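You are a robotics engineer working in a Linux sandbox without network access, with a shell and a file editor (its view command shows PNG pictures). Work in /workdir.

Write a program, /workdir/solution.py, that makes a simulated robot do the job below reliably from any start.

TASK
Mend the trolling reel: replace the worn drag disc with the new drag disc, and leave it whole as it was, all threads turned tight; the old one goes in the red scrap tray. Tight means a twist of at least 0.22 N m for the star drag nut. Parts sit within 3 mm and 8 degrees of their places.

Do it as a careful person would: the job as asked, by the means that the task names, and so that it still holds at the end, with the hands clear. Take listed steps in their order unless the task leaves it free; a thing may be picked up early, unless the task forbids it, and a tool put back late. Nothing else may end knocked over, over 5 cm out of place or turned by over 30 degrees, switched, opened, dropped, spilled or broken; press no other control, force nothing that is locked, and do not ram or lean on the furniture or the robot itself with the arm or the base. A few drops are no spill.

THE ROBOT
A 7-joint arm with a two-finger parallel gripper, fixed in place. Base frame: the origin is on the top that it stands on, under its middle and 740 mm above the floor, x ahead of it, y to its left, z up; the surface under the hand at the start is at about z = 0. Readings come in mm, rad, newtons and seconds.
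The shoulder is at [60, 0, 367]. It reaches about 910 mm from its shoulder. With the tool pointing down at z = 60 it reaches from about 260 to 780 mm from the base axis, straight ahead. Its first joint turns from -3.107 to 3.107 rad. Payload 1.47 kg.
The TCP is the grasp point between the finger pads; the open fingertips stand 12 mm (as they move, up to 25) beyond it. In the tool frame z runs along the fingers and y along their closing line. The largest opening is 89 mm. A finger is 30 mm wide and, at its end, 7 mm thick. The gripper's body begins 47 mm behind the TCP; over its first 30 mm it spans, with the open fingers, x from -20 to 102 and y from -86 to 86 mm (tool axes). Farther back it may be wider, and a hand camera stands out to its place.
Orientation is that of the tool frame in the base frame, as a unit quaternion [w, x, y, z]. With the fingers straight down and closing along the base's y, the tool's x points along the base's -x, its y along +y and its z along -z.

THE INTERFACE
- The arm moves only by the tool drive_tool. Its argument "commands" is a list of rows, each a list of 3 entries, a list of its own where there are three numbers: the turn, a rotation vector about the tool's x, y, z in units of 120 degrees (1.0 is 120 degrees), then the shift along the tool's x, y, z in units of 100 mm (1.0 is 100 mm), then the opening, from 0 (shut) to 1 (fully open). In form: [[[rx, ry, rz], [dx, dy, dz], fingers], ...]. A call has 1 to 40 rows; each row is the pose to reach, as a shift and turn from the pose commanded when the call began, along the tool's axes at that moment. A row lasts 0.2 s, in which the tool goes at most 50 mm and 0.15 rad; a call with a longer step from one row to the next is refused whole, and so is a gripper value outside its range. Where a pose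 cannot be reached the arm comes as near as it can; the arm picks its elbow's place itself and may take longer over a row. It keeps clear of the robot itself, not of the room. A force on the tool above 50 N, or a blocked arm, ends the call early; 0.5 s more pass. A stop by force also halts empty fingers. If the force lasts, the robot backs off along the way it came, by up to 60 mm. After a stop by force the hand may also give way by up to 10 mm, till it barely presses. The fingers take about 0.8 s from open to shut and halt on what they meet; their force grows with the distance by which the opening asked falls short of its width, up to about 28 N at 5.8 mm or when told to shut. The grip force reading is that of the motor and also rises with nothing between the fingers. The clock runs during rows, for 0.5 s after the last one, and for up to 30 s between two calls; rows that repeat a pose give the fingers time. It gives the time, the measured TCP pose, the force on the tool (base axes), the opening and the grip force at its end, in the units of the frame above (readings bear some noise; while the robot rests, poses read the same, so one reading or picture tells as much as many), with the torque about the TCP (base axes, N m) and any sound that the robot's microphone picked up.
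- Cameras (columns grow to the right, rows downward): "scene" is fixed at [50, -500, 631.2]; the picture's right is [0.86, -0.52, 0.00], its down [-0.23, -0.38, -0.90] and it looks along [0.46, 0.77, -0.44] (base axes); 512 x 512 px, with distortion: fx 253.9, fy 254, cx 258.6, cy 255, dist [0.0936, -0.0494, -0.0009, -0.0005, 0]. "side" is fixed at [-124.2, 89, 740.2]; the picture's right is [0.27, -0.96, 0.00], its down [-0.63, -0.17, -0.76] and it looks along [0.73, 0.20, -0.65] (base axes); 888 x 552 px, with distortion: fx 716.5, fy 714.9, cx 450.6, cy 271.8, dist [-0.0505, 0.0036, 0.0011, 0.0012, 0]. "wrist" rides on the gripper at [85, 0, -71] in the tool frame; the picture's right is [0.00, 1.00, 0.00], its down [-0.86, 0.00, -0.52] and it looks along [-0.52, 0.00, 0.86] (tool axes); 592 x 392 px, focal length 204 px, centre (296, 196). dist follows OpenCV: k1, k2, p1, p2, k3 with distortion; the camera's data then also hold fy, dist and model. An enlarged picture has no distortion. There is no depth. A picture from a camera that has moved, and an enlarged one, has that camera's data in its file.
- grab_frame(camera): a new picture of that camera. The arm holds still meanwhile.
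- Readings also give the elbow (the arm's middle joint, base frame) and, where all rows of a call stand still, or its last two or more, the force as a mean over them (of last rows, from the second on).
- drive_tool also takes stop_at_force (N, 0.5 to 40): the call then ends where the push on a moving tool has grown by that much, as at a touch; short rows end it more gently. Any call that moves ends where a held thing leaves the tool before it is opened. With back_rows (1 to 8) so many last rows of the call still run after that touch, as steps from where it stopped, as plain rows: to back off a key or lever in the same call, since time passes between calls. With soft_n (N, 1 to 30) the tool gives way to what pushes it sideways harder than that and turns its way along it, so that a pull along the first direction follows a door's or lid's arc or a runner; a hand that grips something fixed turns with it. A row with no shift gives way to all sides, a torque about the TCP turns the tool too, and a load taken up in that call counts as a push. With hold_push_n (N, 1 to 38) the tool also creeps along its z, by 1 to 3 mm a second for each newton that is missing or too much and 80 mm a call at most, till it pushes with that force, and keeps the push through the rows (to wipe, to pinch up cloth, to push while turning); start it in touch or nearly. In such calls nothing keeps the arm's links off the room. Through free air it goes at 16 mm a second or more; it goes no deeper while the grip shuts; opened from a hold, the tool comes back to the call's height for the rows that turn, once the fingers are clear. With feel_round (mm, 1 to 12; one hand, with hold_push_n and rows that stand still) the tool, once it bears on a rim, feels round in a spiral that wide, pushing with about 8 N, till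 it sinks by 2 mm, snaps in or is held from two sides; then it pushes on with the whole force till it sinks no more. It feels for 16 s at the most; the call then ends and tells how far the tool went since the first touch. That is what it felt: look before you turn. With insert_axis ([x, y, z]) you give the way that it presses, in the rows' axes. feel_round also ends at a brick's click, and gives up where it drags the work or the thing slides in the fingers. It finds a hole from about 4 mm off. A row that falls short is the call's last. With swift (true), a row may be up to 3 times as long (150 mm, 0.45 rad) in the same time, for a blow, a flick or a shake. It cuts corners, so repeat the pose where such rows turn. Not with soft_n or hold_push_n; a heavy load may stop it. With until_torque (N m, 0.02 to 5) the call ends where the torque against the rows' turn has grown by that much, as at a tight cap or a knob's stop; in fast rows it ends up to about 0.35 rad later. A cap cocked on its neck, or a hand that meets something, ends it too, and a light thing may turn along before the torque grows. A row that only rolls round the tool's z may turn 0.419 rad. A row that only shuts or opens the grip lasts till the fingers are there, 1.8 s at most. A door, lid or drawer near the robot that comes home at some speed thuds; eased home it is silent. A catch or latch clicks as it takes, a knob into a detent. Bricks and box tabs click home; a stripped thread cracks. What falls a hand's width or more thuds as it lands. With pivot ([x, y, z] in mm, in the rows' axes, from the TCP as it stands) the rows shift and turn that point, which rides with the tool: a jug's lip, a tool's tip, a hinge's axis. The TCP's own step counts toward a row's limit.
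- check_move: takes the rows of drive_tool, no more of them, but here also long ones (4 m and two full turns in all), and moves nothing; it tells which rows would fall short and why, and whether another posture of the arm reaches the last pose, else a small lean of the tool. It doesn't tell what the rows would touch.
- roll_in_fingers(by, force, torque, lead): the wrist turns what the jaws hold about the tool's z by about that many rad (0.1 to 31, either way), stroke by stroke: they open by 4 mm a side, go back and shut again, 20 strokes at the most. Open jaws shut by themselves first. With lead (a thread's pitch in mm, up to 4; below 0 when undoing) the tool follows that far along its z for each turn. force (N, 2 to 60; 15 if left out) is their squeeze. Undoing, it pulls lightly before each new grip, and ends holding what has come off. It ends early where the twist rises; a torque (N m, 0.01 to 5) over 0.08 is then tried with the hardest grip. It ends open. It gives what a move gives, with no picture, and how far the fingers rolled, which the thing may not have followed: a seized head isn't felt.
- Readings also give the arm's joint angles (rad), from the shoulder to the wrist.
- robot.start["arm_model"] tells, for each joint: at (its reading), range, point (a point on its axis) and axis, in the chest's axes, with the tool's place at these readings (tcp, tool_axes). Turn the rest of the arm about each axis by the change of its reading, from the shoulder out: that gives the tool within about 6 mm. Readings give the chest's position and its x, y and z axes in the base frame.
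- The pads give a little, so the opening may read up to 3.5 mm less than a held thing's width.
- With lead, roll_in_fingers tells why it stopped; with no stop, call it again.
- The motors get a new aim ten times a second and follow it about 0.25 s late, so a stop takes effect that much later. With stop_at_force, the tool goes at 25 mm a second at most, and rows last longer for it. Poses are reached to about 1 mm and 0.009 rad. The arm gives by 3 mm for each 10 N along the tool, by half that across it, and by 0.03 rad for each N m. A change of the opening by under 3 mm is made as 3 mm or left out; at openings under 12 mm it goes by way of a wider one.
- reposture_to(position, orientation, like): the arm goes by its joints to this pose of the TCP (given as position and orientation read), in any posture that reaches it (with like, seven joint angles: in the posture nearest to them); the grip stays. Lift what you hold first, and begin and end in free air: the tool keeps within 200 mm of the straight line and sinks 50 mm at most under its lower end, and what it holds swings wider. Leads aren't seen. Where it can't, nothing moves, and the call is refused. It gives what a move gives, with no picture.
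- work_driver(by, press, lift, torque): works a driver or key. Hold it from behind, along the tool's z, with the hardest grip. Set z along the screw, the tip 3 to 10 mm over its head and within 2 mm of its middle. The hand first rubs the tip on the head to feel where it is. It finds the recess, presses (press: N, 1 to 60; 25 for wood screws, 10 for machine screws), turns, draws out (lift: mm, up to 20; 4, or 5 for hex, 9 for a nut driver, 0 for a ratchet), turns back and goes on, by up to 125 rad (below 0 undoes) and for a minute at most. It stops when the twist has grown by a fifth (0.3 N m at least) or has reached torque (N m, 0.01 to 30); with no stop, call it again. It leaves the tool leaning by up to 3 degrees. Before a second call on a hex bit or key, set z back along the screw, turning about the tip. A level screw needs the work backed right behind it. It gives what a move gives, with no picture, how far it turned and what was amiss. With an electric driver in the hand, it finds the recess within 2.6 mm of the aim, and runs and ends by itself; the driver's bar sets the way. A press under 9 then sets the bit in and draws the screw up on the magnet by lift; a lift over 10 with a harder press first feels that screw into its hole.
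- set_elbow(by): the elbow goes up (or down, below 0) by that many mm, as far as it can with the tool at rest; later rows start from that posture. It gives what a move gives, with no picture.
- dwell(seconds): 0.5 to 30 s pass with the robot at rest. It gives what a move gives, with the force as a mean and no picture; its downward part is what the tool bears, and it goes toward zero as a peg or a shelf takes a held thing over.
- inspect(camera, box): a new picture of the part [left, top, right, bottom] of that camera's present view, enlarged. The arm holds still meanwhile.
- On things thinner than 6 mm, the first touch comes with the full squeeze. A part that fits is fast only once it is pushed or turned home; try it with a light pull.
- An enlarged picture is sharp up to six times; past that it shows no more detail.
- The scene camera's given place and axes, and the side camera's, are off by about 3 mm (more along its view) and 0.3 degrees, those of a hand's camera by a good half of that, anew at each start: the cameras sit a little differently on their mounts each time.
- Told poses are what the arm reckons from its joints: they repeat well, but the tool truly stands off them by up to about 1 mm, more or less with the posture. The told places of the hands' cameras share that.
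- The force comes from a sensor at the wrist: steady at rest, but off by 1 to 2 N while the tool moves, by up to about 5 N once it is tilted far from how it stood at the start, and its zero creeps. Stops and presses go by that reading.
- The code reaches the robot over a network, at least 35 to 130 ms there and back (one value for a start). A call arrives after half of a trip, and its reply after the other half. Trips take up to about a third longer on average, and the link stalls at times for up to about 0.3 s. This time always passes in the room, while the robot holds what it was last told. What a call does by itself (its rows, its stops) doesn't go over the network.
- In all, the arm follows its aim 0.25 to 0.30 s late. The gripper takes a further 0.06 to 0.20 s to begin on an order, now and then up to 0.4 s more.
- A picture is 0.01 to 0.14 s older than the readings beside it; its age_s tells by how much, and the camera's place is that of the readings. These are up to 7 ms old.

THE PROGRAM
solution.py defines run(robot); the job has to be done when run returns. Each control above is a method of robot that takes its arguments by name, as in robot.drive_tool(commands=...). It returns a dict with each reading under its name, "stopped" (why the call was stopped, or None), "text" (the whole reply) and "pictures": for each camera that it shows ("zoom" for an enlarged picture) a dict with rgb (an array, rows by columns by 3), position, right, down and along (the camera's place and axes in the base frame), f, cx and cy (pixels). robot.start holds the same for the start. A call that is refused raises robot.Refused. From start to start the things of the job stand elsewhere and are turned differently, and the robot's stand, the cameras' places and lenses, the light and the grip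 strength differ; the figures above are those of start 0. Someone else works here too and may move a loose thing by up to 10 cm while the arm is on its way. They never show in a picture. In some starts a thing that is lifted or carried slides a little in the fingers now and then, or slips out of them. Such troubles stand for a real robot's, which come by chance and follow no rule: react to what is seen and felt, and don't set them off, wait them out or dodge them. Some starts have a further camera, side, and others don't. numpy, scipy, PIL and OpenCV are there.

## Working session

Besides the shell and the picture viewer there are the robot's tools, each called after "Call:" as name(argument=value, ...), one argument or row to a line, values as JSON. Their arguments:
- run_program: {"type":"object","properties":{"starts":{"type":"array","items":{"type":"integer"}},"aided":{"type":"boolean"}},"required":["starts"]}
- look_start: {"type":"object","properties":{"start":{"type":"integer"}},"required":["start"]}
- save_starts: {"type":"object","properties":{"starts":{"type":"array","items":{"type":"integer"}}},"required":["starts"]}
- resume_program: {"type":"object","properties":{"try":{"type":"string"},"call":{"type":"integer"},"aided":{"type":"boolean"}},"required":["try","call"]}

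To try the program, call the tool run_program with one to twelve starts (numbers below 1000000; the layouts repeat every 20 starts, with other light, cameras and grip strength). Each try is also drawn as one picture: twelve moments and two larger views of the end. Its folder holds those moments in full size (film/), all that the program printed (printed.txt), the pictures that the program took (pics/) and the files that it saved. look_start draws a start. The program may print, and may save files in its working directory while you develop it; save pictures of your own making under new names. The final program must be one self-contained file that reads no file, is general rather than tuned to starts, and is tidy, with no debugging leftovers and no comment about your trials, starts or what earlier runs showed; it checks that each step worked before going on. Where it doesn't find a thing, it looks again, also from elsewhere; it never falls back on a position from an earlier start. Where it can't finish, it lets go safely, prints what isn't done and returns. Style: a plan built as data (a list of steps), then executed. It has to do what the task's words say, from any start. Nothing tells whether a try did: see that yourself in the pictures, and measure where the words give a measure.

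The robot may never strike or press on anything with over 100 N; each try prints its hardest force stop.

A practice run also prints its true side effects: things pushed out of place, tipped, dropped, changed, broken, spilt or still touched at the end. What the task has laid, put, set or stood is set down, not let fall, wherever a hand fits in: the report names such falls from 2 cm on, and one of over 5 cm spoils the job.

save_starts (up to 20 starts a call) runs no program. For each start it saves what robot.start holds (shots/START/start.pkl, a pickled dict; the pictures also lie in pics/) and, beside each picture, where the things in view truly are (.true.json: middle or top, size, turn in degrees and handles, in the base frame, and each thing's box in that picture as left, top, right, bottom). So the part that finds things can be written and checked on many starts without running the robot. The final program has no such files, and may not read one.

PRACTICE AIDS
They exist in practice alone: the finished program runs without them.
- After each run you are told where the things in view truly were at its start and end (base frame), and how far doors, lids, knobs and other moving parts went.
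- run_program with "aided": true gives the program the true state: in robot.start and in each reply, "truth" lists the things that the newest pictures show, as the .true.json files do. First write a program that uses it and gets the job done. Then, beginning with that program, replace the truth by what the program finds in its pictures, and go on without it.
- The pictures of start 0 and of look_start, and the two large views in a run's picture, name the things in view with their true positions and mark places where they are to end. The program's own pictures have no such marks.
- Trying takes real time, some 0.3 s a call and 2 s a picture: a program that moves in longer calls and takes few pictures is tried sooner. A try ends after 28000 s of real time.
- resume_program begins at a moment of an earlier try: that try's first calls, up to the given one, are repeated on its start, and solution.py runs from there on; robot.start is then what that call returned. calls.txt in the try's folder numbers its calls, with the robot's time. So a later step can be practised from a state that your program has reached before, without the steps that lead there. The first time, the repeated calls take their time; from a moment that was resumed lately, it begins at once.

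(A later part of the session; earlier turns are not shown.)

```bash
cd /workdir && cat src/30_view.py
```

```text
# ---------------------------------------------------------------- pictures


class View:
    """One picture with its camera: relates places in the base frame to pixels."""

    def __init__(self, picture, hand=False, shift=0.0):
        self.rgb = np.asarray(picture["rgb"], np.float32)
        self.origin = np.asarray(picture["position"], float) + shift
        self.axes = np.array([picture["right"], picture["down"], picture["along"]], float)
        self.focal = np.array([picture["f"], picture.get("fy", picture["f"])], float)
        self.centre = np.array([picture["cx"], picture["cy"]], float) - 0.5
        self.dist = list(picture.get("dist", [0.0] * 5))
        self.last_row = self.rgb.shape[0] - 1
        if hand:
            self.last_row = min(self.last_row, self.centre[1] + FINGERS_BELOW * self.focal[1])

    def pixels(self, points):
        local = (np.asarray(points, float) - self.origin) @ self.axes.T
        depth = np.maximum(local[..., 2], 1e-3)
        x, y = local[..., 0] / depth, local[..., 1] / depth
        k1, k2, p1, p2, k3 = self.dist
        r2 = np.minimum(x * x + y * y, 3.2)
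        gain = 1 + r2 * (k1 + r2 * (k2 + r2 * k3))
        bent = np.stack([x * gain + 2 * p1 * x * y + p2 * (r2 + 2 * x * x),
                         y * gain + p1 * (r2 + 2 * y * y) + 2 * p2 * x * y], -1)
        return np.where((r2 < 3.2)[..., None], bent * self.focal + self.centre, -10.0)

    def shows(self, pixels):
        u, v = pixels[..., 0], pixels[..., 1]
        return (u >= 0) & (u <= self.rgb.shape[1] - 1) & (v >= 0) & (v <= self.last_row)

    def colours(self, points):
        """The colours at a 2-d array of points, and which of them are in view."""
        pixels = self.pixels(points).astype(np.float32)
        rgb = cv2.remap(self.rgb, pixels, None, cv2.INTER_LINEAR, borderMode=cv2.BORDER_REPLICATE)
        return rgb, self.shows(pixels)

    def carried(self, point, z):
        """Where the line of sight through a point meets the level z."""
        ray = np.asarray(point, float) - self.origin
        return self.origin + ray * (z - self.origin[2]) / ray[2]


def grid(centre, reach, cell, z=0.0):
    """A level square of points; the first index runs along x, the second along y."""
    steps = np.arange(-round(reach / cell), round(reach / cell) + 1) * cell
    x, y = np.meshgrid(centre[0] + steps, centre[1] + steps, indexing="ij")
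    return np.stack([x, y, np.full_like(x, z)], -1)


def circles(centre, z, radii, count=72):
    """Points on level circles: one row a direction, one column a radius."""
    ways = unit(np.arange(count) * 2 * np.pi / count).T
    xy = np.asarray(centre)[:2] + ways[:, None] * np.atleast_1d(radii)[None, :, None]
    return np.concatenate([xy, np.full(xy.shape[:2] + (1,), z)], -1)


def redness(rgb):
    return (rgb[..., 0] - rgb[..., 1]) / (rgb[..., 0] + rgb[..., 1] + 20)


def peaks(score, floor, apart, most):
    """Indices of the highest local maxima."""
    found = np.argwhere((score == ndimage.maximum_filter(score, apart)) & (score > floor))
    return [tuple(i) for i in found[np.argsort(-score[tuple(found.T)])[:most]]]


def likeness(view, xy, model):
    """How well a stack of coloured cylinders standing at xy explains the picture, up to 1."""
    outlines = [view.pixels(np.concatenate([circles(xy, z, radius, 24)[:, 0] for z in (foot, top)]))
                for radius, foot, top, _ in model]
    every = np.concatenate(outlines)
    if view.shows(every).mean() < 0.7 or every.min() == -10.0:
        return 0.0
    low = np.maximum(np.floor(every.min(0)).astype(int) - 1, 0)
    high = np.minimum(np.ceil(every.max(0)).astype(int) + 2, [view.rgb.shape[1], int(view.last_row)])
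    seen = view.rgb[low[1]:high[1], low[0]:high[0]]
    label = np.zeros(seen.shape[:2], np.uint8)
    for index, outline in enumerate(outlines, 1):
        cv2.fillConvexPoly(label, cv2.convexHull(((outline - low) * 16).astype(np.int32)), index, shift=4)
    inside = label[label > 0]
    weight = np.bincount(inside)[inside, None] ** -0.5

    def features(rgb):
        light = rgb.mean(1, keepdims=True)
        values = np.hstack([0.4 * light, rgb - light])
        values = (values - (values * weight).sum(0) / weight.sum()) * np.sqrt(weight)
        return values / (np.linalg.norm(values) + 1e-6)

    drawn = np.array([colour for *_, colour in model], float)[inside - 1]
    return float((features(drawn) * features(seen[label > 0])).sum())


def climb(score, start, steps):
    """Walk uphill on a function of a place, in ever smaller steps; gives (score, place)."""
    best = (score(start), np.asarray(start, float))
    for step in steps:
        for _ in range(8):
            near = max(((score(xy), xy) for xy in circles(best[1], 0, step, 4)[:, 0, :2]), key=lambda s: s[0])
            if near[0] <= best[0]:
                break
            best = near
    return best


def spot_reel(view):
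    """(likeness, place) of the dark clump within reach that looks most like the reel."""
    points = grid(SHOULDER, MAX_REACH + 100, 15.0, 30.0)
    rgb, shown = view.colours(points)
    light = np.log(rgb.mean(-1) + 10)
    dark = ndimage.gaussian_filter(light, 6) - ndimage.gaussian_filter(light, 2) > 0.1
    in_reach = (distance(points, SHOULDER) < MAX_REACH) & (distance(points, (0, 0)) > 240)

    def score(xy):
        return likeness(view, xy, REEL_MODEL)

    places = sorted(points[dark & shown & in_reach][:, :2], key=score)
    return max((climb(score, xy, (8, 3)) for xy in places[-6:]), key=lambda spot: spot[0], default=(0.0, None))


def spot_tray(view, reel):
    """The red tray's middle and the direction of its long side, or None."""
    points = grid(reel, 600, 2.5, TRAY_RIM)
    rgb, shown = view.colours(points)
    red = ndimage.gaussian_filter(redness(rgb), 0.7) * shown
    best, found = np.inf, None
    for level in (0.34, 0.28, 0.22):
        labels, count = ndimage.label(ndimage.binary_opening(ndimage.binary_fill_holes(red > level), iterations=2))
        for label in np.flatnonzero(np.bincount(labels.ravel())[1:] * 2.5 ** 2 > 6000) + 1:
            patch = points[labels == label][:, :2].astype(np.float32)
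            middle, sides, turn = cv2.minAreaRect(patch)
            misfit = np.abs(np.sort(sides) - TRAY_SIZE).max()
            filled = len(patch) * 2.5 ** 2 / np.prod(sides)
            if misfit < min(best, 45) and filled > 0.8 and distance(middle, reel) > 90:
                best, found = misfit, (np.array(middle), np.radians(turn + 90 * (sides[0] < sides[1])))
    return found


def outline(view, xy, radius, foot, top):
    """How sharply the picture changes across the outline of an upright cylinder at xy."""
    points = circles(xy, top, [radius - 1.0, radius + 1.0])
    near = (points[:, 1, :2] - points[:, 0, :2]) @ (view.origin[:2] - xy) > 2.0 * radius
    points[near, :, 2] = foot
    rgb, shown = view.colours(points)
    return np.mean(np.sqrt(np.linalg.norm(rgb[:, 0] - rgb[:, 1], axis=-1)) * shown.all(1))


def centre_on(view, guess, reach, radius, foot, top):
    """The exact place of an upright cylinder that stands within reach of the guess."""
    def score(xy):
        return outline(view, xy, radius, foot, top)

    return climb(score, max(grid(guess, reach, 1.5)[..., :2].reshape(-1, 2), key=score), (0.8, 0.3, 0.1))[1]


def spokes(view, xy, top):
    """The star nut's six dark spokes as a complex number whose angle is six times theirs."""
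    light = view.colours(circles(xy, top - 2, [16, 18, 20]))[0].max(-1).mean(1)
    return -(light * np.exp(6j * np.linspace(0, 2 * np.pi, len(light), endpoint=False))).mean() / (light.std() + 1)


def knobs(view, xy, top):
    """The spool's two white knobs as a complex number whose angle is twice theirs."""
    blue = view.colours(circles(xy, top, [36, 38, 40], 180))[0][..., 2].mean(1)
    white = np.maximum(blue - (np.median(blue) + blue.max()) / 2, 0)
    return (white * np.exp(2j * np.linspace(0, 2 * np.pi, len(white), endpoint=False))).sum() / (white.sum() + 1e-6)


def cap_on_side(view, xy, z):
    """If the cap's outline is square: its middle, and the direction of its top, where the corners are rounded."""
    points = grid(xy, 15, 0.25, z)
    red = ndimage.gaussian_filter(redness(view.colours(points)[0]), 1.0)
    labels = ndimage.label(red >= np.percentile(red, [20, 90]).mean())[0]
    central = np.unique(labels[(distance(points, xy) < 6) & (labels > 0)])
    if not central.size:
        return None
    extents = (points[np.isin(labels, central), :2] @ unit(np.radians(np.arange(0, 360, 5)))).max(0)
    waves = np.conj(np.fft.rfft(extents)) * 2 / len(extents)
    turns = np.angle(-waves[4]) / 4 + np.arange(4) * np.pi / 2
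    top = turns[np.argmax((waves[3] * np.exp(-3j * turns)).real)]
    return (np.array([waves[1].real, waves[1].imag]), top) if abs(waves[4]) > 0.4 else None


def tints(rgb):
    """Brightness and colour, in a form in which a cast or a change of exposure is a mere offset."""
    logs = np.log(rgb + 15)
    return np.stack([logs.mean(-1), logs[..., 0] - logs[..., 1], logs[..., 1] - logs[..., 2]], -1)


def slopes(values):
    """The gradient as a complex number, squared so that an edge reads the same from both sides."""
    dx, dy = np.gradient(values, axis=(0, 1))
    return (dx + 1j * dy) ** 2


def ways_to_lie(part, on_side):
    """The (posture, turn) in which a part is looked for."""
    if on_side:
        return [(LYING, turn) for turn in np.radians(np.arange(0, 180, 7.5))]
    ways = [(UPRIGHT, turn) for turn in np.radians(np.arange(0, 60 if part is NUT else 1, 6))]
    return ways + [(INVERTED, 0.0)] if part is CAP else ways


def silhouette(part, posture, turn, cell):
    """How far the points of a grid lie inside the part's outline, seen from above."""
    points = grid((0, 0), 1.25 * part.radius + 4, cell)[..., :2]
    if posture == LYING:
        along, across = abs(points @ unit(turn)), abs(points @ unit(turn + np.pi / 2))
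        inside = np.minimum(part.height / 2 - along, part.radius - across)
        return np.minimum(inside, np.maximum(NUT_HUB - across, 4.5 - along)) if part is NUT else inside
    radii = distance(points, (0, 0))
    inside = part.radius - radii
    if part is NUT:
        across = abs(points @ unit(turn + np.pi / 2 + np.arange(3) * np.pi / 3)).min(-1)
        return np.minimum(inside, np.maximum(NUT_HUB - radii, 3.2 - across))
    bored = posture == INVERTED or part not in (CAP, SPOOL)
    return np.minimum(inside, radii - 4.6) if bored else inside


def part_scores(view, part, around, reach, foot, on_side=False):
    """Places near another, how much each has the part's outline and colour (1 is enough), and how it would lie."""
    def mean(values, weight):
        return cv2.filter2D(np.float32(values), -1, np.float32(weight))

    rgb, shown = view.colours(grid(view.origin, 200, 8.0))
    table = np.median(tints(rgb[shown]), axis=0)
    cell = 1.0 if reach < 100 else 2.0
    points = grid(around, reach + part.radius + 7, cell, foot + (part.radius if on_side else part.face))
    rgb, shown = view.colours(points)
    seen = tints(rgb) - table
    edges = slopes(ndimage.gaussian_filter(seen, (0.7, 0.7, 0))).sum(-1)
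    edges *= shown / (abs(edges) + 0.00015 * cell)
    spread = np.array([0.45, 0.08, 0.08]) + 0.3 * np.abs(part.tint) * (0, 1, 1)
    coloured = np.exp(-0.5 * np.minimum((((seen - part.tint) / spread) ** 2).sum(-1), 4))
    ways, scores = ways_to_lie(part, on_side), []
    for way in ways:
        inside = silhouette(part, *way, cell) / cell
        rim = slopes(inside) * np.exp(-(inside / 0.8) ** 2)
        face, beside = np.clip(inside, 0, 1), np.clip(1.5 - abs(inside + 1.5), 0, 1)
        outlined = (mean(edges.real, rim.real) + mean(edges.imag, rim.imag)) / abs(rim).sum()
        scores.append(outlined.clip(0) * mean(coloured, face / face.sum() - 0.5 * beside / beside.sum()))
    near = distance(points, around) < reach
    scores = np.array(scores)[:, near] / part.likeness
    return points[near][:, :2], scores.max(0), np.array(ways)[scores.argmax(0)]


def spot_stand(view, around, reach):
    """(likeness, place) of the new disc on its stand."""
    points = grid(around, reach, 4.0, 10.0)
    rgb, shown = view.colours(points)
    light = np.log(rgb.mean(-1) + 10)
    radii = distance(grid((0, 0), 48, 4.0), (0, 0))
    ring, rest = abs(radii - 30) < 4, (abs(radii - 14) < 6) | (abs(radii - 44) < 4)
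    ringed = ndimage.correlate(light, rest / rest.sum() - ring / ring.sum()) * shown
    return max((climb(lambda xy: likeness(view, xy, STAND_MODEL), points[index][:2], (4, 1.5))
                for index in peaks(ringed, 0.05, 5, 25)), key=lambda spot: spot[0], default=(0.0, None))


def bare_table(view, points, cell):
    """Which of these points show smooth wood of the table's colour."""
    rgb, shown = view.colours(points)
    logs = ndimage.gaussian_filter(np.log(rgb + 10), (0.7, 0.7, 0))
    smooth = shown & (np.hypot(*np.gradient(logs, cell, axis=(0, 1))).max(-1) < 0.021)
    tint = np.stack([logs[..., 0] - logs[..., 1], logs[..., 1] - logs[..., 2], logs.mean(-1)], -1)
    wooden = smooth & (tint[..., 1] > 0.15)
    if not wooden.any():
        return wooden
    tint -= np.median(tint[wooden], axis=0)
    return smooth & (abs(tint[..., 0]) < 0.06) & (tint[..., 1] > -0.22) & (tint[..., 2] > -0.7)


class Bench:
    """A map of the table around the reel: how far each place is from things in the way."""

    CELL, REACH = 4.0, 520.0

    def __init__(self, views, reel):
        points = grid(reel, self.REACH, self.CELL)
        self.corner = points[0, 0, :2]
        bare = np.any([bare_table(view, points, self.CELL) for view in views], axis=0)
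        labels = ndimage.label(ndimage.binary_opening(bare, iterations=2))[0]
        bare = labels == np.argmax(np.bincount(labels[distance(points, reel) < 250], minlength=2)[1:]) + 1
        bare |= ~ndimage.binary_opening(~bare, iterations=2)
        self.low = self.spread(~bare) - self.spread(bare)
        core = self.spread(bare | (distance(points, reel) < 125)) > 75
        self.tall = self.spread(core) - 75
        self.things = {}  # name: (place, radius, top)

    def spread(self, mask):
        return ndimage.distance_transform_edt(~mask) * self.CELL

    def room(self, points, but=None):
        """How far, seen from above, points are from the nearest thing that reaches up to them; below 0 inside."""
        points = np.atleast_2d(points)
        index = ((points[:, :2] - self.corner) / self.CELL).T
        low, tall = (ndimage.map_coordinates(field, index, order=1) for field in (self.low, self.tall))
        gaps = [tall, np.where(points[:, 2] < 17, low, np.inf)]
        gaps += [np.where(points[:, 2] < top + 1, distance(points, xy) - radius, np.inf)
                 for name, (xy, radius, top) in self.things.items() if name != but]
        return np.min(gaps, axis=0)

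    def headroom(self, places):
        """How far places are from the nearest thing that is taller than the reel."""
        return self.room(np.insert(np.atleast_2d(places)[:, :2], 2, CLEAR_HEIGHT, axis=1))
```

```bash
cd /workdir && sed -n 1,330p src/40_job.py
```

```text
# ---------------------------------------------------------------- the job


class Trouble(Exception):
    """A step did not come off as it should; it may be tried again."""


class OutOfReach(Trouble):
    """The arm came only as near to a pose as it could."""


@dataclass
class Place:
    xy: np.ndarray
    foot: float                # height of the part's underside
    turn: float = 0.0          # direction of its spokes or knobs, or of its top if it lies on its side
    on_spindle: bool = False
    fast: bool = False         # screwed or pushed on
    fallen: bool = False       # it may have rolled, and need not lie level
    posture: int = UPRIGHT


@dataclass
class Hold:
    part: Part
    middle: np.ndarray         # of the part, in the tool frame
    lean: float = 0.0          # of the hand when the part stands upright
    turn: float = 0.0          # the part's, less the hand's heading
    width: float = 0.0
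    square: bool = True        # known well enough to be put on a peg
    to_tip: bool = False       # taken so that it can be tipped onto its next side

    def pose(self, xy, foot, heading):
        """Where the TCP is when the part stands so."""
        return at(xy, foot + self.part.height / 2) - attitude(heading, self.lean) @ self.middle


def hand_points(opening):
    """The corners of the hand that come nearest to things, in the tool frame."""
    side = [(x, y, z) for x in (-15, 15) for y, z in ((opening / 2 + 7, 23), (opening / 2 + 30, -15), (86, -47))]
    side += [(60, 25, -47), (102, 25, -47), (130, 25, -71), (-38, 38, -90), (-47, 47, -170), (-47, 47, -280)]
    return np.array([(x, sign * y, z) for x, y, z in side for sign in (-1, 1)], float)


class Job:
    def __init__(self, robot):
        self.robot, self.arm = robot, Arm(robot)
        self.camera_shift = np.zeros(3)  # the hand camera's true place less its told one, in the tool frame
        self.spindle = self.knob_line = self.bench = self.stand = self.tray = None
        self.places = {}
        self.hold = None
        self.misses = []                 # headings at which the fingers missed the part that is wanted
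        self.decoys = []                 # places where something else was taken for it
        self.searches = 0                # how often it has been sought in vain
        self.nut_turns = 0.0             # how far the nut is undone
        self.fell_short = False          # of the last pose that the arm was sent to

    # ---- moving

    @property
    def cruise(self):
        """The TCP's height at which the hand and its load pass over the reel."""
        return CLEAR_HEIGHT + max(20.0, self.hold.middle[2] + self.hold.part.height / 2 if self.hold else 0.0)

    @property
    def held_foot(self):
        """The middle of the held part's underside."""
        return self.arm.position + self.arm.axes @ self.hold.middle - (0, 0, self.hold.part.height / 2)

    def crosses_tall_things(self, position):
        """Whether the straight way there leads through something taller than the reel."""
        gaps = self.bench.headroom(np.linspace(self.arm.aim, position, 20))
        return gaps.min() < min(gaps[0], gaps[-1], 40) - 20

    def brushes_tall_things(self, stops):
        """Whether a corner of the hand may touch something tall on the way through these stops."""
        points = np.vstack([tcp + hand_points(self.arm.width) @ axes.T for tcp, axes in self.arm.route(stops)])
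        return np.any((self.bench.headroom(points) < 0) & (points[:, 2] < TALLEST))

    def go(self, position, heading, lean=0.0):
        """Up, across and down to a pose; over anything tall, and by feel close to it."""
        arm, height = self.arm, max(self.cruise, position[2])
        if self.bench and self.crosses_tall_things(position):
            height = max(height, SURVEY_HEIGHT)
        stops = [(at(arm.aim, height), None, None)] if arm.aim[2] < height - 3 else []
        if arm.lean < TIP_LEAN / 2:
            stops.append((at(arm.aim, height), None, 0.0))
        stops.append((at(position, height), heading, lean))
        if position[2] < height:
            stops.append((position, heading, lean))
        arrived = arm.travel(*stops, by_feel=self.bench and self.brushes_tall_things(stops))
        stopped = arm.reading["stopped"]
        self.check_hold()
        self.fell_short = not arrived
        if not arrived:
            raise Trouble(f"the arm was stopped: {stopped}") if stopped else OutOfReach("the arm fell short")

    def check_hold(self):
        """Notice if the held part has shifted in the fingers, and raise if it has left them."""
        hold, arm = self.hold, self.arm
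        if not hold:
            return
        if arm.reading["stopped"] or abs(arm.width - hold.width) > 2.5:
            arm.grip(0)
        if arm.width < min(12.0, hold.width / 2):
            self.lose_hold()
            raise Trouble(f"the {hold.part.name} slipped out of the fingers")
        hold.square &= abs(arm.width - hold.width) < 2.5

    def lose_hold(self):
        part, xy = self.hold.part, self.held_foot[:2]
        self.hold = None
        if not self.places[part].fast:
            over_spindle = distance(xy, self.spindle) < 6
            self.note(part, self.seat(part) if over_spindle else Place(xy, 0.0, self.places[part].turn, fallen=True))

    def crowding(self, tcp, heading, lean, opening, but=None):
        """A cost for how near the hand in this pose comes to things, and for straining the arm."""
        axes = attitude(heading, lean)
        room = self.bench.room(tcp + hand_points(opening) @ axes.T, but)
        wrist = distance(tcp - 250 * axes[:, 2], SHOULDER)
        return (np.sum(np.maximum(25 - room, 0) ** 2) + 0.05 * np.sum(np.maximum(90 - room, 0) ** 2) * bool(lean)
                + 60 * wrap(heading - bearing(tcp)) ** 2 + (max(wrist - 620, 0) + max(300 - wrist, 0)) ** 2)

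    def meets_spindle(self, tcp, heading, lean):
        """Whether the spindle's tip would be inside the hand's body."""
        x, y, z = (at(self.spindle, SPINDLE_TOP) - tcp) @ attitude(heading, lean)
        return z < -40 and (-30 if z > -70 else -55) < x < 135 and abs(y) < 95

    def best_way(self, holds, xy, foot, headings=None, roll=MAX_ROLL):
        """The hold and heading that leave the hand most room at this place, within the arm's reach."""
        def cost(way):
            hold, heading = way
            missed = sum(abs(wrap(heading - miss, np.pi)) < 0.3 for miss in self.misses)
            return 20000 * missed + 500 * (hold is not holds[0]) + self.crowding(
                hold.pose(xy, foot, heading), heading, hold.lean, hold.part.width + JAW_PLAY, hold.part.name)

        ahead = bearing(xy)
        turns = np.radians(np.arange(-150, 151, 15)) if headings is None else wrap(np.asarray(headings) - ahead)
        for hold, heading in sorted(((hold, ahead + turn) for hold in holds for turn in turns if abs(turn) < roll),
                                    key=cost):
            tcp = hold.pose(xy, foot, heading)
            if not self.meets_spindle(tcp, heading, hold.lean) and (
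                    not hold.lean or self.arm.can_reach(tcp, heading, hold.lean)):
                return hold, heading
        raise Trouble(f"the {holds[0].part.name} is out of reach")

    def heading_at_reel(self, hold, preferred):
        """A leaning hand comes from the open side; an upright one has its jaws clear of the spool's knobs."""
        if hold.lean:
            return self.best_way([hold], self.spindle, hold.part.seat)[1]
        heading = preferred + wrap(self.knob_line - preferred, np.pi)
        return heading if abs(wrap(heading - bearing(self.spindle))) < MAX_ROLL else heading + np.pi

    # ---- looking

    def hand_view(self):
        picture = self.robot.grab_frame(camera="wrist")["pictures"]["wrist"]
        return View(picture, hand=True, shift=self.arm.axes @ self.camera_shift)

    def close_up(self, view, point):
        """An enlarged picture around a point in the hand camera's present view."""
        u, v = np.clip(view.pixels(point), 40, np.array(view.rgb.shape[1::-1]) - 40).astype(int).tolist()
        picture = self.robot.inspect(camera="wrist", box=[u - 40, v - 40, u + 40, v + 40])["pictures"]["zoom"]
        return View(picture, shift=self.arm.axes @ self.camera_shift)

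    def fixed_views(self):
        names = [name for name in self.robot.start["pictures"] if name != "wrist"]
        return [View(self.robot.grab_frame(camera=name)["pictures"][name]) for name in names]

    def look(self, xy, height, beyond, turns=(0.0, 0.5, -0.5, 1.0, -1.0, 1.6, -1.6)):
        """A picture from above xy, with the camera this far beyond it, from the roomiest of these sides."""
        def pose(turn):
            heading = bearing(xy) + turn
            return at(xy - (CAMERA_OUT - beyond) * unit(heading), height), heading

        with suppress(OutOfReach):
            self.go(*min(map(pose, turns), key=lambda way: self.crowding(*way, 0.0, MAX_OPENING)))
        return self.hand_view()

    def outlooks(self, around):
        """Pictures of the table around a place, from ever more sides and from ever farther."""
        def within_reach(xy):
            return SHOULDER + unit(bearing(xy)) * np.clip(distance(xy, SHOULDER), 300, 620)

        for height in (270.0, SURVEY_HEIGHT):
            for turn in (0.0, THIRD, -THIRD):
                if height == SURVEY_HEIGHT or self.bench.headroom(around)[0] > 100:
                    yield self.look(within_reach(around), height, CAMERA_OUT, [turn])
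        for xy in circles(around, 0, 200, 5)[:, 0, :2]:
            yield self.look(within_reach(xy), SURVEY_HEIGHT, CAMERA_OUT, [0.0])

    def find_reel(self):
        arm = self.arm
        views = [View(picture, hand=name == "wrist") for name, picture in self.robot.start["pictures"].items()]
        for ahead in (None, 0.7, 1.4, 0.0, -0.7, -1.4):
            if ahead is not None:
                self.go(at(SHOULDER + 420 * unit(ahead), SURVEY_HEIGHT), ahead)
                views = [self.hand_view()] + self.fixed_views()
            score, xy = max((spot_reel(view) for view in views), key=lambda spot: spot[0])
            if score > 0.5:
                self.spindle = xy
                break
        else:
            raise Trouble("the reel is not to be seen")
        roll = np.clip(arm.heading - bearing(arm.position), -2.0, 2.0)
        arm.set_jaws(MAX_OPENING)
        self.go(at(xy, SURVEY_HEIGHT), bearing(xy) + roll)
        self.go(at(xy, SURVEY_HEIGHT), bearing(xy))
        arm.tuck_elbow()

    def map_bench(self):
        """Map the free table, and note where the tray and the new disc are."""
        views = []
        for turn in (0.0, THIRD, -THIRD):
            self.go(at(self.spindle, SURVEY_HEIGHT), bearing(self.spindle) + turn)
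            views.append(self.hand_view())
        views += self.fixed_views()
        self.bench = Bench(views, self.spindle)
        score, stand = max((spot_stand(view, self.spindle, 400) for view in views), key=lambda spot: spot[0])
        tray = next(filter(None, (spot_tray(view, self.spindle) for view in views)), None)
        further = self.outlooks(self.spindle)
        while score < 0.55 or not tray:
            view = next(further, None)
            if not view:
                raise Trouble("the new disc or the tray is not to be seen")
            score, stand = max((score, stand), spot_stand(view, self.spindle, 400), key=lambda spot: spot[0])
            tray = tray or spot_tray(view, self.spindle)
        self.note(NEW_DISC, Place(stand, STAND_SEAT))
        self.note_tray(tray)

    def measure_reel(self):
        """Views of the cap from three sides give the spindle's place and the hand camera's error."""
        self.camera_shift = np.zeros(3)
        views, axes = [], []
        for turn in (-THIRD, 0.0, THIRD):
            views.append(self.look(self.spindle, 250.0, 20.0, [turn]))
            axes.append(self.arm.axes)
        radius, foot, top = CAP.rim
        seen = np.concatenate([centre_on(view, self.spindle, 20, radius, CAP.seat + foot, CAP.seat + top)
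                               for view in views])
        terms = np.vstack([np.hstack([np.eye(2), -tool[:2, :2]]) for tool in axes])
        fit = np.linalg.lstsq(terms, seen, rcond=None)[0]
        if np.abs(terms @ fit - seen).max() > 1.0:
            raise Trouble("the views of the cap do not agree")
        self.spindle, self.camera_shift = fit[:2], at(fit[2:], 0)
        for view, tool in zip(views, axes):
            view.origin += tool @ self.camera_shift
        line = np.angle(sum(knobs(view, self.spindle, SPOOL.seat + SPOOL.height) for view in views)) / 2
        self.knob_line = bearing(self.spindle) + wrap(line - bearing(self.spindle), np.pi)
        star = np.angle(sum(spokes(view, self.spindle, NUT.seat + NUT.height) for view in views)) / 6
        self.bench.things.update(bowl=(self.spindle, 57.0, 34.0), spindle=(self.spindle, 5.0, SPINDLE_TOP))
        for part in (SLEEVE, RING, SPOOL, WORN_DISC):
            self.note(part, self.seat(part))
        for part in (CAP, NUT):
            self.note(part, Place(self.spindle, part.seat, star, on_spindle=True, fast=True))

    def seat(self, part):
        """Where the part rests when it is put on the spindle."""
        turn = self.places[part].turn if part is NUT else self.knob_line
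        return Place(self.spindle, part.seat + part.loose, turn, on_spindle=True)

    def note(self, part, place):
        self.places[part] = place
        self.bench.things[part.name] = (place.xy, part.radius, place.foot + part.height)
        if part is NEW_DISC and place.foot == STAND_SEAT:
            self.stand = place.xy

    def note_tray(self, tray):
        self.tray = tray
        self.bench.things["tray"] = (tray[0], max(TRAY_SIZE) / 2, TRAY_RIM)

    def off_tray(self, places):
        """How far places lie outside the tray's rim."""
        xy, length = self.tray
        return (abs((places - xy) @ unit(length + np.array([np.pi / 2, 0]))) - np.divide(TRAY_SIZE, 2)).max(-1)

    def plausible(self, part, places, foot, on_side):
        """How much a likeness of the part counts at these places; on open table, more after each vain search."""
        def room(z):
            return self.bench.room(np.insert(places, 2, z, axis=1), part.name)

        at_reel = distance(places, self.spindle) < BASE_RADIUS
        open_table = (room(0) > 0) & ~at_reel
        trust = (room(foot + 24) > 5) * (1 + 0.3 * min(self.searches, 2) * open_table)
        if on_side:  # the edges of the reel's base and brackets look like parts on their sides
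            trust *= open_table + 0.8 * at_reel * (part not in (SLEEVE, NEW_DISC))
        if part is CAP:  # and the tray's corners like the cap
            trust *= self.off_tray(places) > 6
        for xy in [place.xy for other, place in self.places.items() if other is not part] + self.decoys:
            trust *= distance(places, xy) > 12
        return trust

    def spot(self, view, part, around, reach):
        """(likeness, Place) of what looks most like a loose part in this picture; a likeness of 1 is enough."""
        left, best = self.places[part], (0.0, None)
        if left.foot == STAND_SEAT:
            score, xy = spot_stand(view, around, reach + 20)
            if score > 0.6 and self.bench.headroom(xy)[0] > 0:
                return 2 * score, Place(xy, STAND_SEAT)
        levels = [(0.0, np.inf)]  # (height, how far from the spindle it reaches)
        if left.fallen:
            levels.append((BASE_TOP, BASE_RADIUS))
            if self.places[SPOOL].on_spindle:
                levels.append((SPOOL.seat + SPOOL.face, SPOOL.radius))
        upset = (left.fallen or left.posture != UPRIGHT) and part not in (CAP, SPOOL)
        for (foot, radius), on_side in product(levels, (False, True) if upset else (False,)):
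            places, scores, ways = part_scores(view, part, around, reach, foot, on_side)
            scores *= (distance(places, self.spindle) < radius) * self.plausible(part, places, foot, on_side)
            if scores.max() > best[0]:
                posture, turn = ways[scores.argmax()]
                place = Place(places[scores.argmax()], foot, turn, fallen=left.fallen, posture=int(posture))
                best = scores.max(), place
        return best

    def guesses(self, part):
        """Places where a loose part may be: where it was left, then where pictures show its like."""
        left = self.places[part]
        yield left.xy
        for count, view in enumerate(self.outlooks(left.xy)):
            score, place = self.spot(view, part, left.xy, 160 + 30 * count)
            if score > 0.8:
                yield place.xy

    def find(self, part):
        """Note exactly where and how a loose part stands."""
        left = self.places[part]
        self.arm.set_jaws(MAX_OPENING)
```

```bash
cd /workdir && sed -n 331,700p src/40_job.py; cat src/50_plan.py
```

```text
        for count, guess in enumerate(self.guesses(part)):
            aside = 60.0 * (count % 3 == 2)  # out of a glare
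            view = self.look(guess, self.cruise, max(15.0, part.radius - 15) + aside)
            score, place = self.spot(view, part, guess, 30)
            if score > 1:
                break
        else:
            self.note(part, Place(left.xy, 0.0, left.turn, fallen=True))
            self.decoys, self.searches = [], self.searches + 1
            raise Trouble(f"the {part.name} is not to be seen")
        if part is CAP:
            middle = at(place.xy, place.foot + part.radius)
            on_side = cap_on_side(self.close_up(view, middle), place.xy, middle[2])
            if on_side:
                (place.xy, place.turn), place.posture = on_side, LYING
        if place.posture != LYING:
            radius, foot, top = part.rim
            reach = 12 if part is SPOOL else 3
            place.xy = centre_on(view, place.xy, reach, radius, place.foot + foot, place.foot + top)
        if part is NUT and place.posture == UPRIGHT:
            place.turn = np.angle(spokes(view, place.xy, place.foot + part.height)) / 6
            place.posture = INVERTED if left.posture == INVERTED else UPRIGHT  # both faces look alike
        elif part is SPOOL:
            place.turn = np.angle(knobs(view, place.xy, place.foot + part.height)) / 2
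        if part is SPOOL or part is NUT and place.posture == LYING:  # and so do both ends of these lines
            place.turn = left.turn + wrap(place.turn - left.turn, np.pi)
        place.fallen |= place.posture != UPRIGHT
        self.note(part, place)

    def find_tray(self):
        """Note where the tray is now; gives the picture that shows it."""
        for view in chain([self.look(self.tray[0], 210.0, 60.0)], self.outlooks(self.tray[0])):
            tray = spot_tray(view, self.spindle)
            if tray:
                self.note_tray(tray)
                return view
        raise Trouble("the tray is not to be seen")

    def lies_in_tray(self, part):
        view = self.find_tray()
        return part_scores(view, part, self.tray[0], 32, TRAY_FLOOR)[1].max() > 1

    # ---- taking

    def way_to_take(self, part):
        """The hold and heading for a part as it stands."""
        place = self.places[part]
        if place.posture == LYING:
            return self.way_to_take_lying(part)
        if place.posture == INVERTED and not place.on_spindle:
            middle, lean = (LEANING_HOLD, DISC_LEAN) if part is NUT else ((PAD_CORNER, 0, part.depth), 0.0)
            holds = [Hold(part, np.array(middle), lean, square=False, to_tip=True)]
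        elif part in DISCS and place.foot > 0 and not place.fallen:
            holds = [Hold(part, np.array(LEANING_HOLD), DISC_LEAN)]
        else:
            holds = [Hold(part, np.array([x, 0, part.depth]), square=not (x or place.fallen)) for x in (0, -7, 7)]
            if part in DISCS and place.foot > 0:
                holds.append(Hold(part, np.array(LEANING_HOLD), DISC_LEAN, square=False))
        if place.on_spindle and part is not NUT:
            askew = wrap(place.turn - self.knob_line, np.pi) if part is SPOOL else 0.0
            return holds[0], self.heading_at_reel(holds[0], self.knob_line) + askew
        sides = 12 if part is NUT and place.fallen and self.misses else part.sides  # at need, between the spokes
        headings = place.turn + np.arange(sides) * 2 * np.pi / sides if sides else None
        return self.best_way(holds[:1] if place.on_spindle else holds, place.xy, place.foot, headings,
                             FULL_ROLL if place.fallen and self.misses else MAX_ROLL)

    def way_to_take_lying(self, part):
        """Head for the part's top, so as to tip it up; failing that, take it anyhow, to move it into the open."""
        place = self.places[part]
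        headings = place.turn + np.pi / 2 * np.array([0, 2, 1, 3])
        if not self.misses:
            with suppress(Trouble):
                hold = Hold(part, np.array([PAD_CORNER, 0, part.depth]), square=False, to_tip=True)
                ends = 1 if part in (CAP, NUT) else 2  # the other parts may stand either way up
                return self.best_way([hold], place.xy, place.foot, headings[:ends], FULL_ROLL)
        return self.best_way([Hold(part, np.array([0, 0, part.depth]), square=False)], place.xy, place.foot, headings)

    def pick(self, part):
        """Shut the fingers on the part; beside a fallen one they first feel for what it lies on."""
        arm = self.arm
        if self.hold:
            return
        if not self.places[part].on_spindle:
            self.find(part)
        place = self.places[part]
        hold, heading = self.way_to_take(part)
        pose = hold.pose(place.xy, place.foot, heading)
        deeper = (min(place.foot, BASE_TOP) + 6) * place.fallen
        arm.set_jaws(part.width + JAW_PLAY)
        self.go(at(pose, self.cruise if place.on_spindle or place.fallen else pose[2] + 28), heading, hold.lean)
        if not arm.slide(pose - (0, 0, deeper), 4, gently=deeper + 5 + 15 * place.fallen):
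            hold.square &= arm.position[2] < pose[2] + 3
            arm.rise(1.5, 10)
        arm.grip(0)
        play = 6 if place.fallen else 3
        least = part.height / 2 if place.posture == LYING and not hold.to_tip else part.width - play
        if not least < arm.width < part.width + play:
            self.misses.append(heading)
            if place.fallen and arm.width < 2 and arm.position[2] < pose[2] + 6:
                self.decoys.append(place.xy)
            if len(self.misses) > 1 and not place.fast:
                self.note(part, Place(place.xy, 0.0, place.turn, fallen=True))
            raise Trouble(f"the fingers shut on {arm.width:.0f} mm, not on the {part.name}")
        hold.turn, hold.width = place.turn - heading, arm.width
        self.hold, self.misses, self.decoys, self.searches = hold, [], [], 0

    def square_up(self, part):
        """Set a part that is held askew down and take it afresh; a disc goes by way of its stand."""
        for _ in range(7):
            if self.places[part].fast or self.hold.square and (self.hold.lean or part not in DISCS):
                return
            self.lift(part)
            if self.hold.square:
                heading = self.best_way([self.hold], self.stand, STAND_SEAT)[1]
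                self.lower_onto(self.stand, STAND_TOP, STAND_SEAT, heading)
                self.let_go(Place(self.stand, STAND_SEAT))
            else:
                self.park(part)
            self.pick(part)
        raise Trouble(f"the {part.name} does not sit squarely in the fingers")

    def comes_away(self, pull):
        """Pull on the held part; if it stays, go back."""
        start = self.arm.aim
        free = self.arm.rise(6, pull, gently=6)
        self.check_hold()
        if not free:
            self.arm.follow([(start, self.arm.aim_axes)] * 2)
        return free

    def pull_off(self, part):
        if self.places[part].fast:
            self.arm.rise(22, 40, gently=22)
            self.places[part].fast = "heard: pop" not in self.arm.reading["text"]
            self.check_hold()
            if self.held_foot[2] < part.seat + 15:
                raise Trouble(f"the {part.name} does not come off")
            self.places[part].fast = False

    def regrip_nut(self, way):
        """Open, roll back for a half-turn stroke this way (1 undoes), and shut on the spokes again.

        Gives the twist that the sensor read while the jaws were open.
        """
        arm, place = self.arm, self.places[NUT]
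        start = bearing(self.spindle) - way * np.pi / 2
        arm.grip(NUT.width + JAW_PLAY)
        arm.roll(start + wrap(place.turn - start, np.pi / 3) - arm.heading)
        pose = self.hold.pose(self.spindle, place.foot, arm.heading)
        if np.linalg.norm(pose - arm.position) > 1.5:
            arm.trust_reading()
            arm.follow([(pose, attitude(arm.heading))] * 2)
        slack = arm.twist
        arm.grip(0)
        if abs(arm.width - NUT.width) > 3:
            self.hold = None
            raise Trouble("the fingers lost the nut's spokes")
        self.hold.width = arm.width
        return slack

    def turn_nut(self, by, **options):
        """Turn the held nut along its thread; tells whether it went all the way."""
        arm, before = self.arm, self.arm.heading
        done = arm.roll(by, PITCH * by / (2 * np.pi), **options)
        self.nut_turns += (arm.heading - before) / (2 * np.pi)
        self.places[NUT].turn = arm.heading
        self.places[NUT].foot = NUT.seat + PITCH * np.clip(self.nut_turns, 0, THREAD_TURNS)
        return done

    def unscrew(self, part):
        while self.places[part].fast:
            self.regrip_nut(1)
            if not self.turn_nut(np.pi) or self.nut_turns > 2 * THREAD_TURNS:
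                raise Trouble("the nut does not come undone")
            if self.nut_turns > THREAD_TURNS - 0.7 and self.comes_away(4):
                self.places[part].fast = False

    def lift(self, part):
        """Draw a loose part straight up, off the spindle or whatever it lies on."""
        arm, place = self.arm, self.places[part]
        if place.fast:
            return
        rise = self.cruise - arm.aim[2] if place.on_spindle or place.fallen else 15.0
        clear = rise < 1 or arm.aim[2] > self.cruise - 3 or arm.rise(rise, 10)
        self.check_hold()
        if not clear:
            place.fast = place.on_spindle and part.loose > 0
            raise Trouble(f"the {part.name} sticks")
        self.bench.things.pop(part.name, None)

    # ---- putting

    def let_go(self, place, play=JAW_PLAY):
        part, self.hold = self.hold.part, None
        self.arm.grip(part.width + play)
        self.note(part, place)
        self.arm.travel((at(self.arm.aim, self.cruise), None, None))

    def parking_places(self, part, reach=(0.0, 660.0)):
        """Places on the table, from the nearest one that is bare and has room for the part and the hand."""
        points = grid(self.spindle, 300, 8.0).reshape(-1, 3)
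        headroom, way, out = self.bench.headroom(points), distance(points, self.spindle), distance(points, SHOULDER)
        lacks = [max(60, part.radius + 45) - self.bench.room(points, but=part.name), 125 - headroom,
                 165 + part.radius - way, way - 300, 330 - distance(points, (0, 0)), reach[0] - out, out - reach[1]]
        cost = way + 20 * np.maximum(lacks, 0).sum(0) + 0.8 * np.maximum(200 - headroom, 0)
        order = np.argsort(cost)
        return points[order[cost[order] < cost.min() + 150], :2]

    def way_to_tip(self, hold):
        """The place and heading at which the hand has most room to lean right over."""
        def cost(way):
            xy, heading = way
            return self.crowding(hold.pose(xy, 0.0, heading), heading, hold.lean, hold.width + JAW_PLAY, hold.part.name)

        places = self.parking_places(hold.part, TIP_REACH)[:300:3]
        return min(((xy, bearing(xy) + turn) for xy in places for turn in TIP_TURNS), key=cost)

    def park(self, part):
        """Set the held part down on free table, tipping it if it was taken for that."""
        hold = self.hold
        if hold.to_tip:
            hold = replace(hold, lean=TIP_LEAN)
            xy, heading = self.way_to_tip(hold)
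            place = Place(xy, 0.0, heading, posture=LYING)
            self.go(at(xy, self.cruise), heading)
        else:
            xy = self.parking_places(part)[0]
            heading = self.best_way([hold], xy, 0.0)[1]
            place = Place(xy, 0.0, heading + hold.turn, posture=self.places[part].posture)
        self.go(hold.pose(xy, 30.0, heading), heading, hold.lean)
        touched = not self.arm.slide(hold.pose(xy, -20.0, heading), 3, gently=28)
        self.check_hold()
        if not touched or self.held_foot[2] > (10 if self.hold.square else 25):
            self.bench.things[f"unknown {len(self.bench.things)}"] = (xy, 20.0, 25.0)
            raise Trouble("the table is not clear there")
        self.let_go(place)

    def scrap(self, part):
        """Lower the disc into the tray with the hand upright, and look that it lies there."""
        arm = self.arm
        if not self.hold and self.lies_in_tray(part):
            return
        self.pick(part)
        self.lift(part)
        if self.places[part].posture != UPRIGHT:
            self.park(part)
            raise Trouble(f"the {part.name} stood on its edge")
        self.find_tray()
        xy, length = self.tray
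        heading = bearing(xy) + wrap(length + np.pi / 2 - bearing(xy), np.pi)
        pose = at(xy, TRAY_FLOOR) - attitude(heading) @ self.hold.middle
        self.go(pose + (0, 0, 45), heading)
        touched = not arm.slide(pose - (0, 0, 4), 3, gently=26)
        self.check_hold()
        if not touched or arm.position[2] > pose[2] + 22:
            raise Trouble("the tray's floor was not felt")
        self.let_go(Place(xy, TRAY_FLOOR, fallen=True), play=10)
        if not self.lies_in_tray(part):
            raise Trouble(f"the {part.name} does not lie in the tray")

    def lower_onto(self, xy, top, seat, heading):
        """Lower the held part down a peg to its seat, feeling for the hole wherever it catches."""
        arm, hold, before = self.arm, self.hold, np.inf
        self.go(hold.pose(xy, top + 13, heading), heading, hold.lean)
        for _ in range(4):
            touched = hold.square and not arm.rise(seat - 11 - self.held_foot[2], 4, gently=17)
            self.check_hold()
            proud = self.held_foot[2] - seat
            if not touched or distance(self.held_foot, xy) > 5:
                break
            if proud < 3 or before - 1 < proud < 7.5:
                return
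            before = proud
            arm.feel_for_hole()
            self.check_hold()
            arm.rise(2, 10)
        hold.square = False
        raise Trouble(f"the {hold.part.name} does not go down its peg")

    def thread_on(self, part):
        if self.places[part].fast:
            return
        place, snaps = self.seat(part), self.arm.snaps
        self.lower_onto(self.spindle, SPINDLE_TOP, place.foot,
                        self.heading_at_reel(self.hold, self.knob_line - self.hold.turn))
        place.turn, place.fast = self.arm.heading + self.hold.turn, part is CAP and self.arm.snaps > snaps
        self.note(part, place)
        if part is NUT and self.held_foot[2] < part.seat + part.loose / 2:
            place.posture, self.hold.square = INVERTED, False
            raise Trouble("the nut slid past its thread, so it is upside down")

    def leave(self, part):
        self.let_go(self.places[part])

    def line_up(self, part):
        """Turn the spool on the spindle till its knobs are seen to stand as they did."""
        for _ in range(3):
            view = self.look(self.spindle, self.cruise + 20, 20.0)
            self.places[part].turn = np.angle(knobs(view, self.spindle, part.seat + part.height)) / 2
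            askew = wrap(self.places[part].turn - self.knob_line, np.pi)
            if abs(askew) < np.radians(4):
                return
            self.pick(part)
            self.arm.roll(-askew, step=0.15)
            self.let_go(self.seat(part))
        raise Trouble(f"the {part.name} stands askew")

    def screw_on(self, part):
        """Start the nut on its thread and run it down till it seats."""
        arm, place = self.arm, self.places[part]
        for _ in range(4):
            if place.fast:
                break
            self.nut_turns, place.foot = THREAD_TURNS, part.seat + part.loose
            self.regrip_nut(-1)
            arm.follow([(arm.aim - (0, 0, 1.0), arm.aim_axes)])
            self.turn_nut(-np.pi, until_torque=0.15)
            arm.follow([(arm.aim + (0, 0, 1.0), arm.aim_axes)])
            place.fast = not self.comes_away(4)
            if not place.fast:
                arm.rise(-12, 3, gently=12)
        if not place.fast:
            self.hold.square = False
            raise Trouble("the nut does not take its thread")
        while self.nut_turns > -3:
            self.regrip_nut(-1)
            if not self.turn_nut(-np.pi, until_torque=0.15):
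                break
        if abs(self.nut_turns) > 1.5:
            raise Trouble(f"the nut stopped {self.nut_turns:.1f} turns from its seat")

    def tighten(self, part):
        """Turn on in small steps till the twist, read at rest, is enough twice running."""
        slack, twists = self.regrip_nut(-1), [0.0]
        while min(twists[-2:]) < TIGHT:
            if len(twists) > 25:
                raise Trouble("the nut does not come tight")
            self.turn_nut(-0.04)
            twists.append(self.arm.twist - slack)

    def push_home(self, part):
        """Press the cap on with the shut fingertips; it is fast only once it has snapped."""
        arm, place = self.arm, self.places[part]
        if place.fast:
            return
        top = at(self.spindle, place.foot + part.height + fingertip(0))
        arm.set_jaws(0)
        self.go(top + (0, 0, 12), arm.heading)
        slack = arm.force
        place.fast = not arm.slide(top - (0, 0, 4), 3, gently=16) and arm.press_till_snap(42, slack)
        arm.travel((top + (0, 0, 12), None, None))
        if not place.fast:
            raise Trouble(f"the {part.name} did not snap on")

    # ---- ending

    def withdraw(self):
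        self.go(at(self.arm.aim, 300.0), self.arm.heading)

    def recover(self):
        """After trouble: keep hold of a part only if it comes up freely, and rise clear."""
        arm = self.arm

        def rises():
            return arm.aim[2] > self.cruise - 3 or arm.rise(self.cruise - arm.aim[2], 15)

        if self.hold and (self.places[self.hold.part].fast or not rises()):
            self.lose_hold()
        if not self.hold:
            if arm.jaws == 0:


# ---------------------------------------------------------------- the plan

TRIES = 9
SET_ASIDE = (Job.lift, Job.park)
PUT_ON = (Job.pick, Job.square_up, Job.lift, Job.thread_on)

# (what is to be done, the part that it concerns, the actions that do it)
PLAN = [
    ("find the reel", None, (Job.find_reel,)),
    ("find the tray, the new disc and free table", None, (Job.map_bench,)),
    ("measure the reel", None, (Job.measure_reel,)),
    ("take off the cap", CAP, (Job.pick, Job.pull_off, *SET_ASIDE)),
    ("take off the nut", NUT, (Job.pick, Job.unscrew, *SET_ASIDE)),
    ("take off the sleeve", SLEEVE, (Job.pick, *SET_ASIDE)),
    ("take off the pressure ring", RING, (Job.pick, *SET_ASIDE)),
    ("take off the spool", SPOOL, (Job.pick, *SET_ASIDE)),
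    ("take off the worn disc", WORN_DISC, (Job.pick, Job.lift)),
    ("put the worn disc in the tray", WORN_DISC, (Job.scrap,)),
    ("fit the new disc", NEW_DISC, (*PUT_ON, Job.leave)),
    ("fit the spool", SPOOL, (*PUT_ON, Job.leave)),
    ("turn the spool as it was", SPOOL, (Job.line_up,)),
    ("fit the pressure ring", RING, (*PUT_ON, Job.leave)),
    ("fit the sleeve", SLEEVE, (*PUT_ON, Job.leave)),
    ("screw the nut tight", NUT, (*PUT_ON, Job.screw_on, Job.tighten, Job.leave)),
    ("push on the cap", CAP, (*PUT_ON, Job.leave, Job.push_home)),
    ("move the hand clear", None, (Job.withdraw,)),
]


def carry_out(job, title, part, actions):
    """Do one step, trying again after trouble; tells whether it is done."""
    for attempt in range(TRIES):
        try:
            if attempt:
                job.recover()
            for action in actions:
                action(job, part) if part else action(job)
            return True
        except Exception as trouble:
            print(f"{title}: {trouble}")
    return False


def run(robot):
    job = Job(robot)
    for index, step in enumerate(PLAN):
        if not carry_out(job, *step):
            job.give_up()
            print("Not done:", "; ".join(title for title, *_ in PLAN[index:]))
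            return
    print("The reel is mended.")
```

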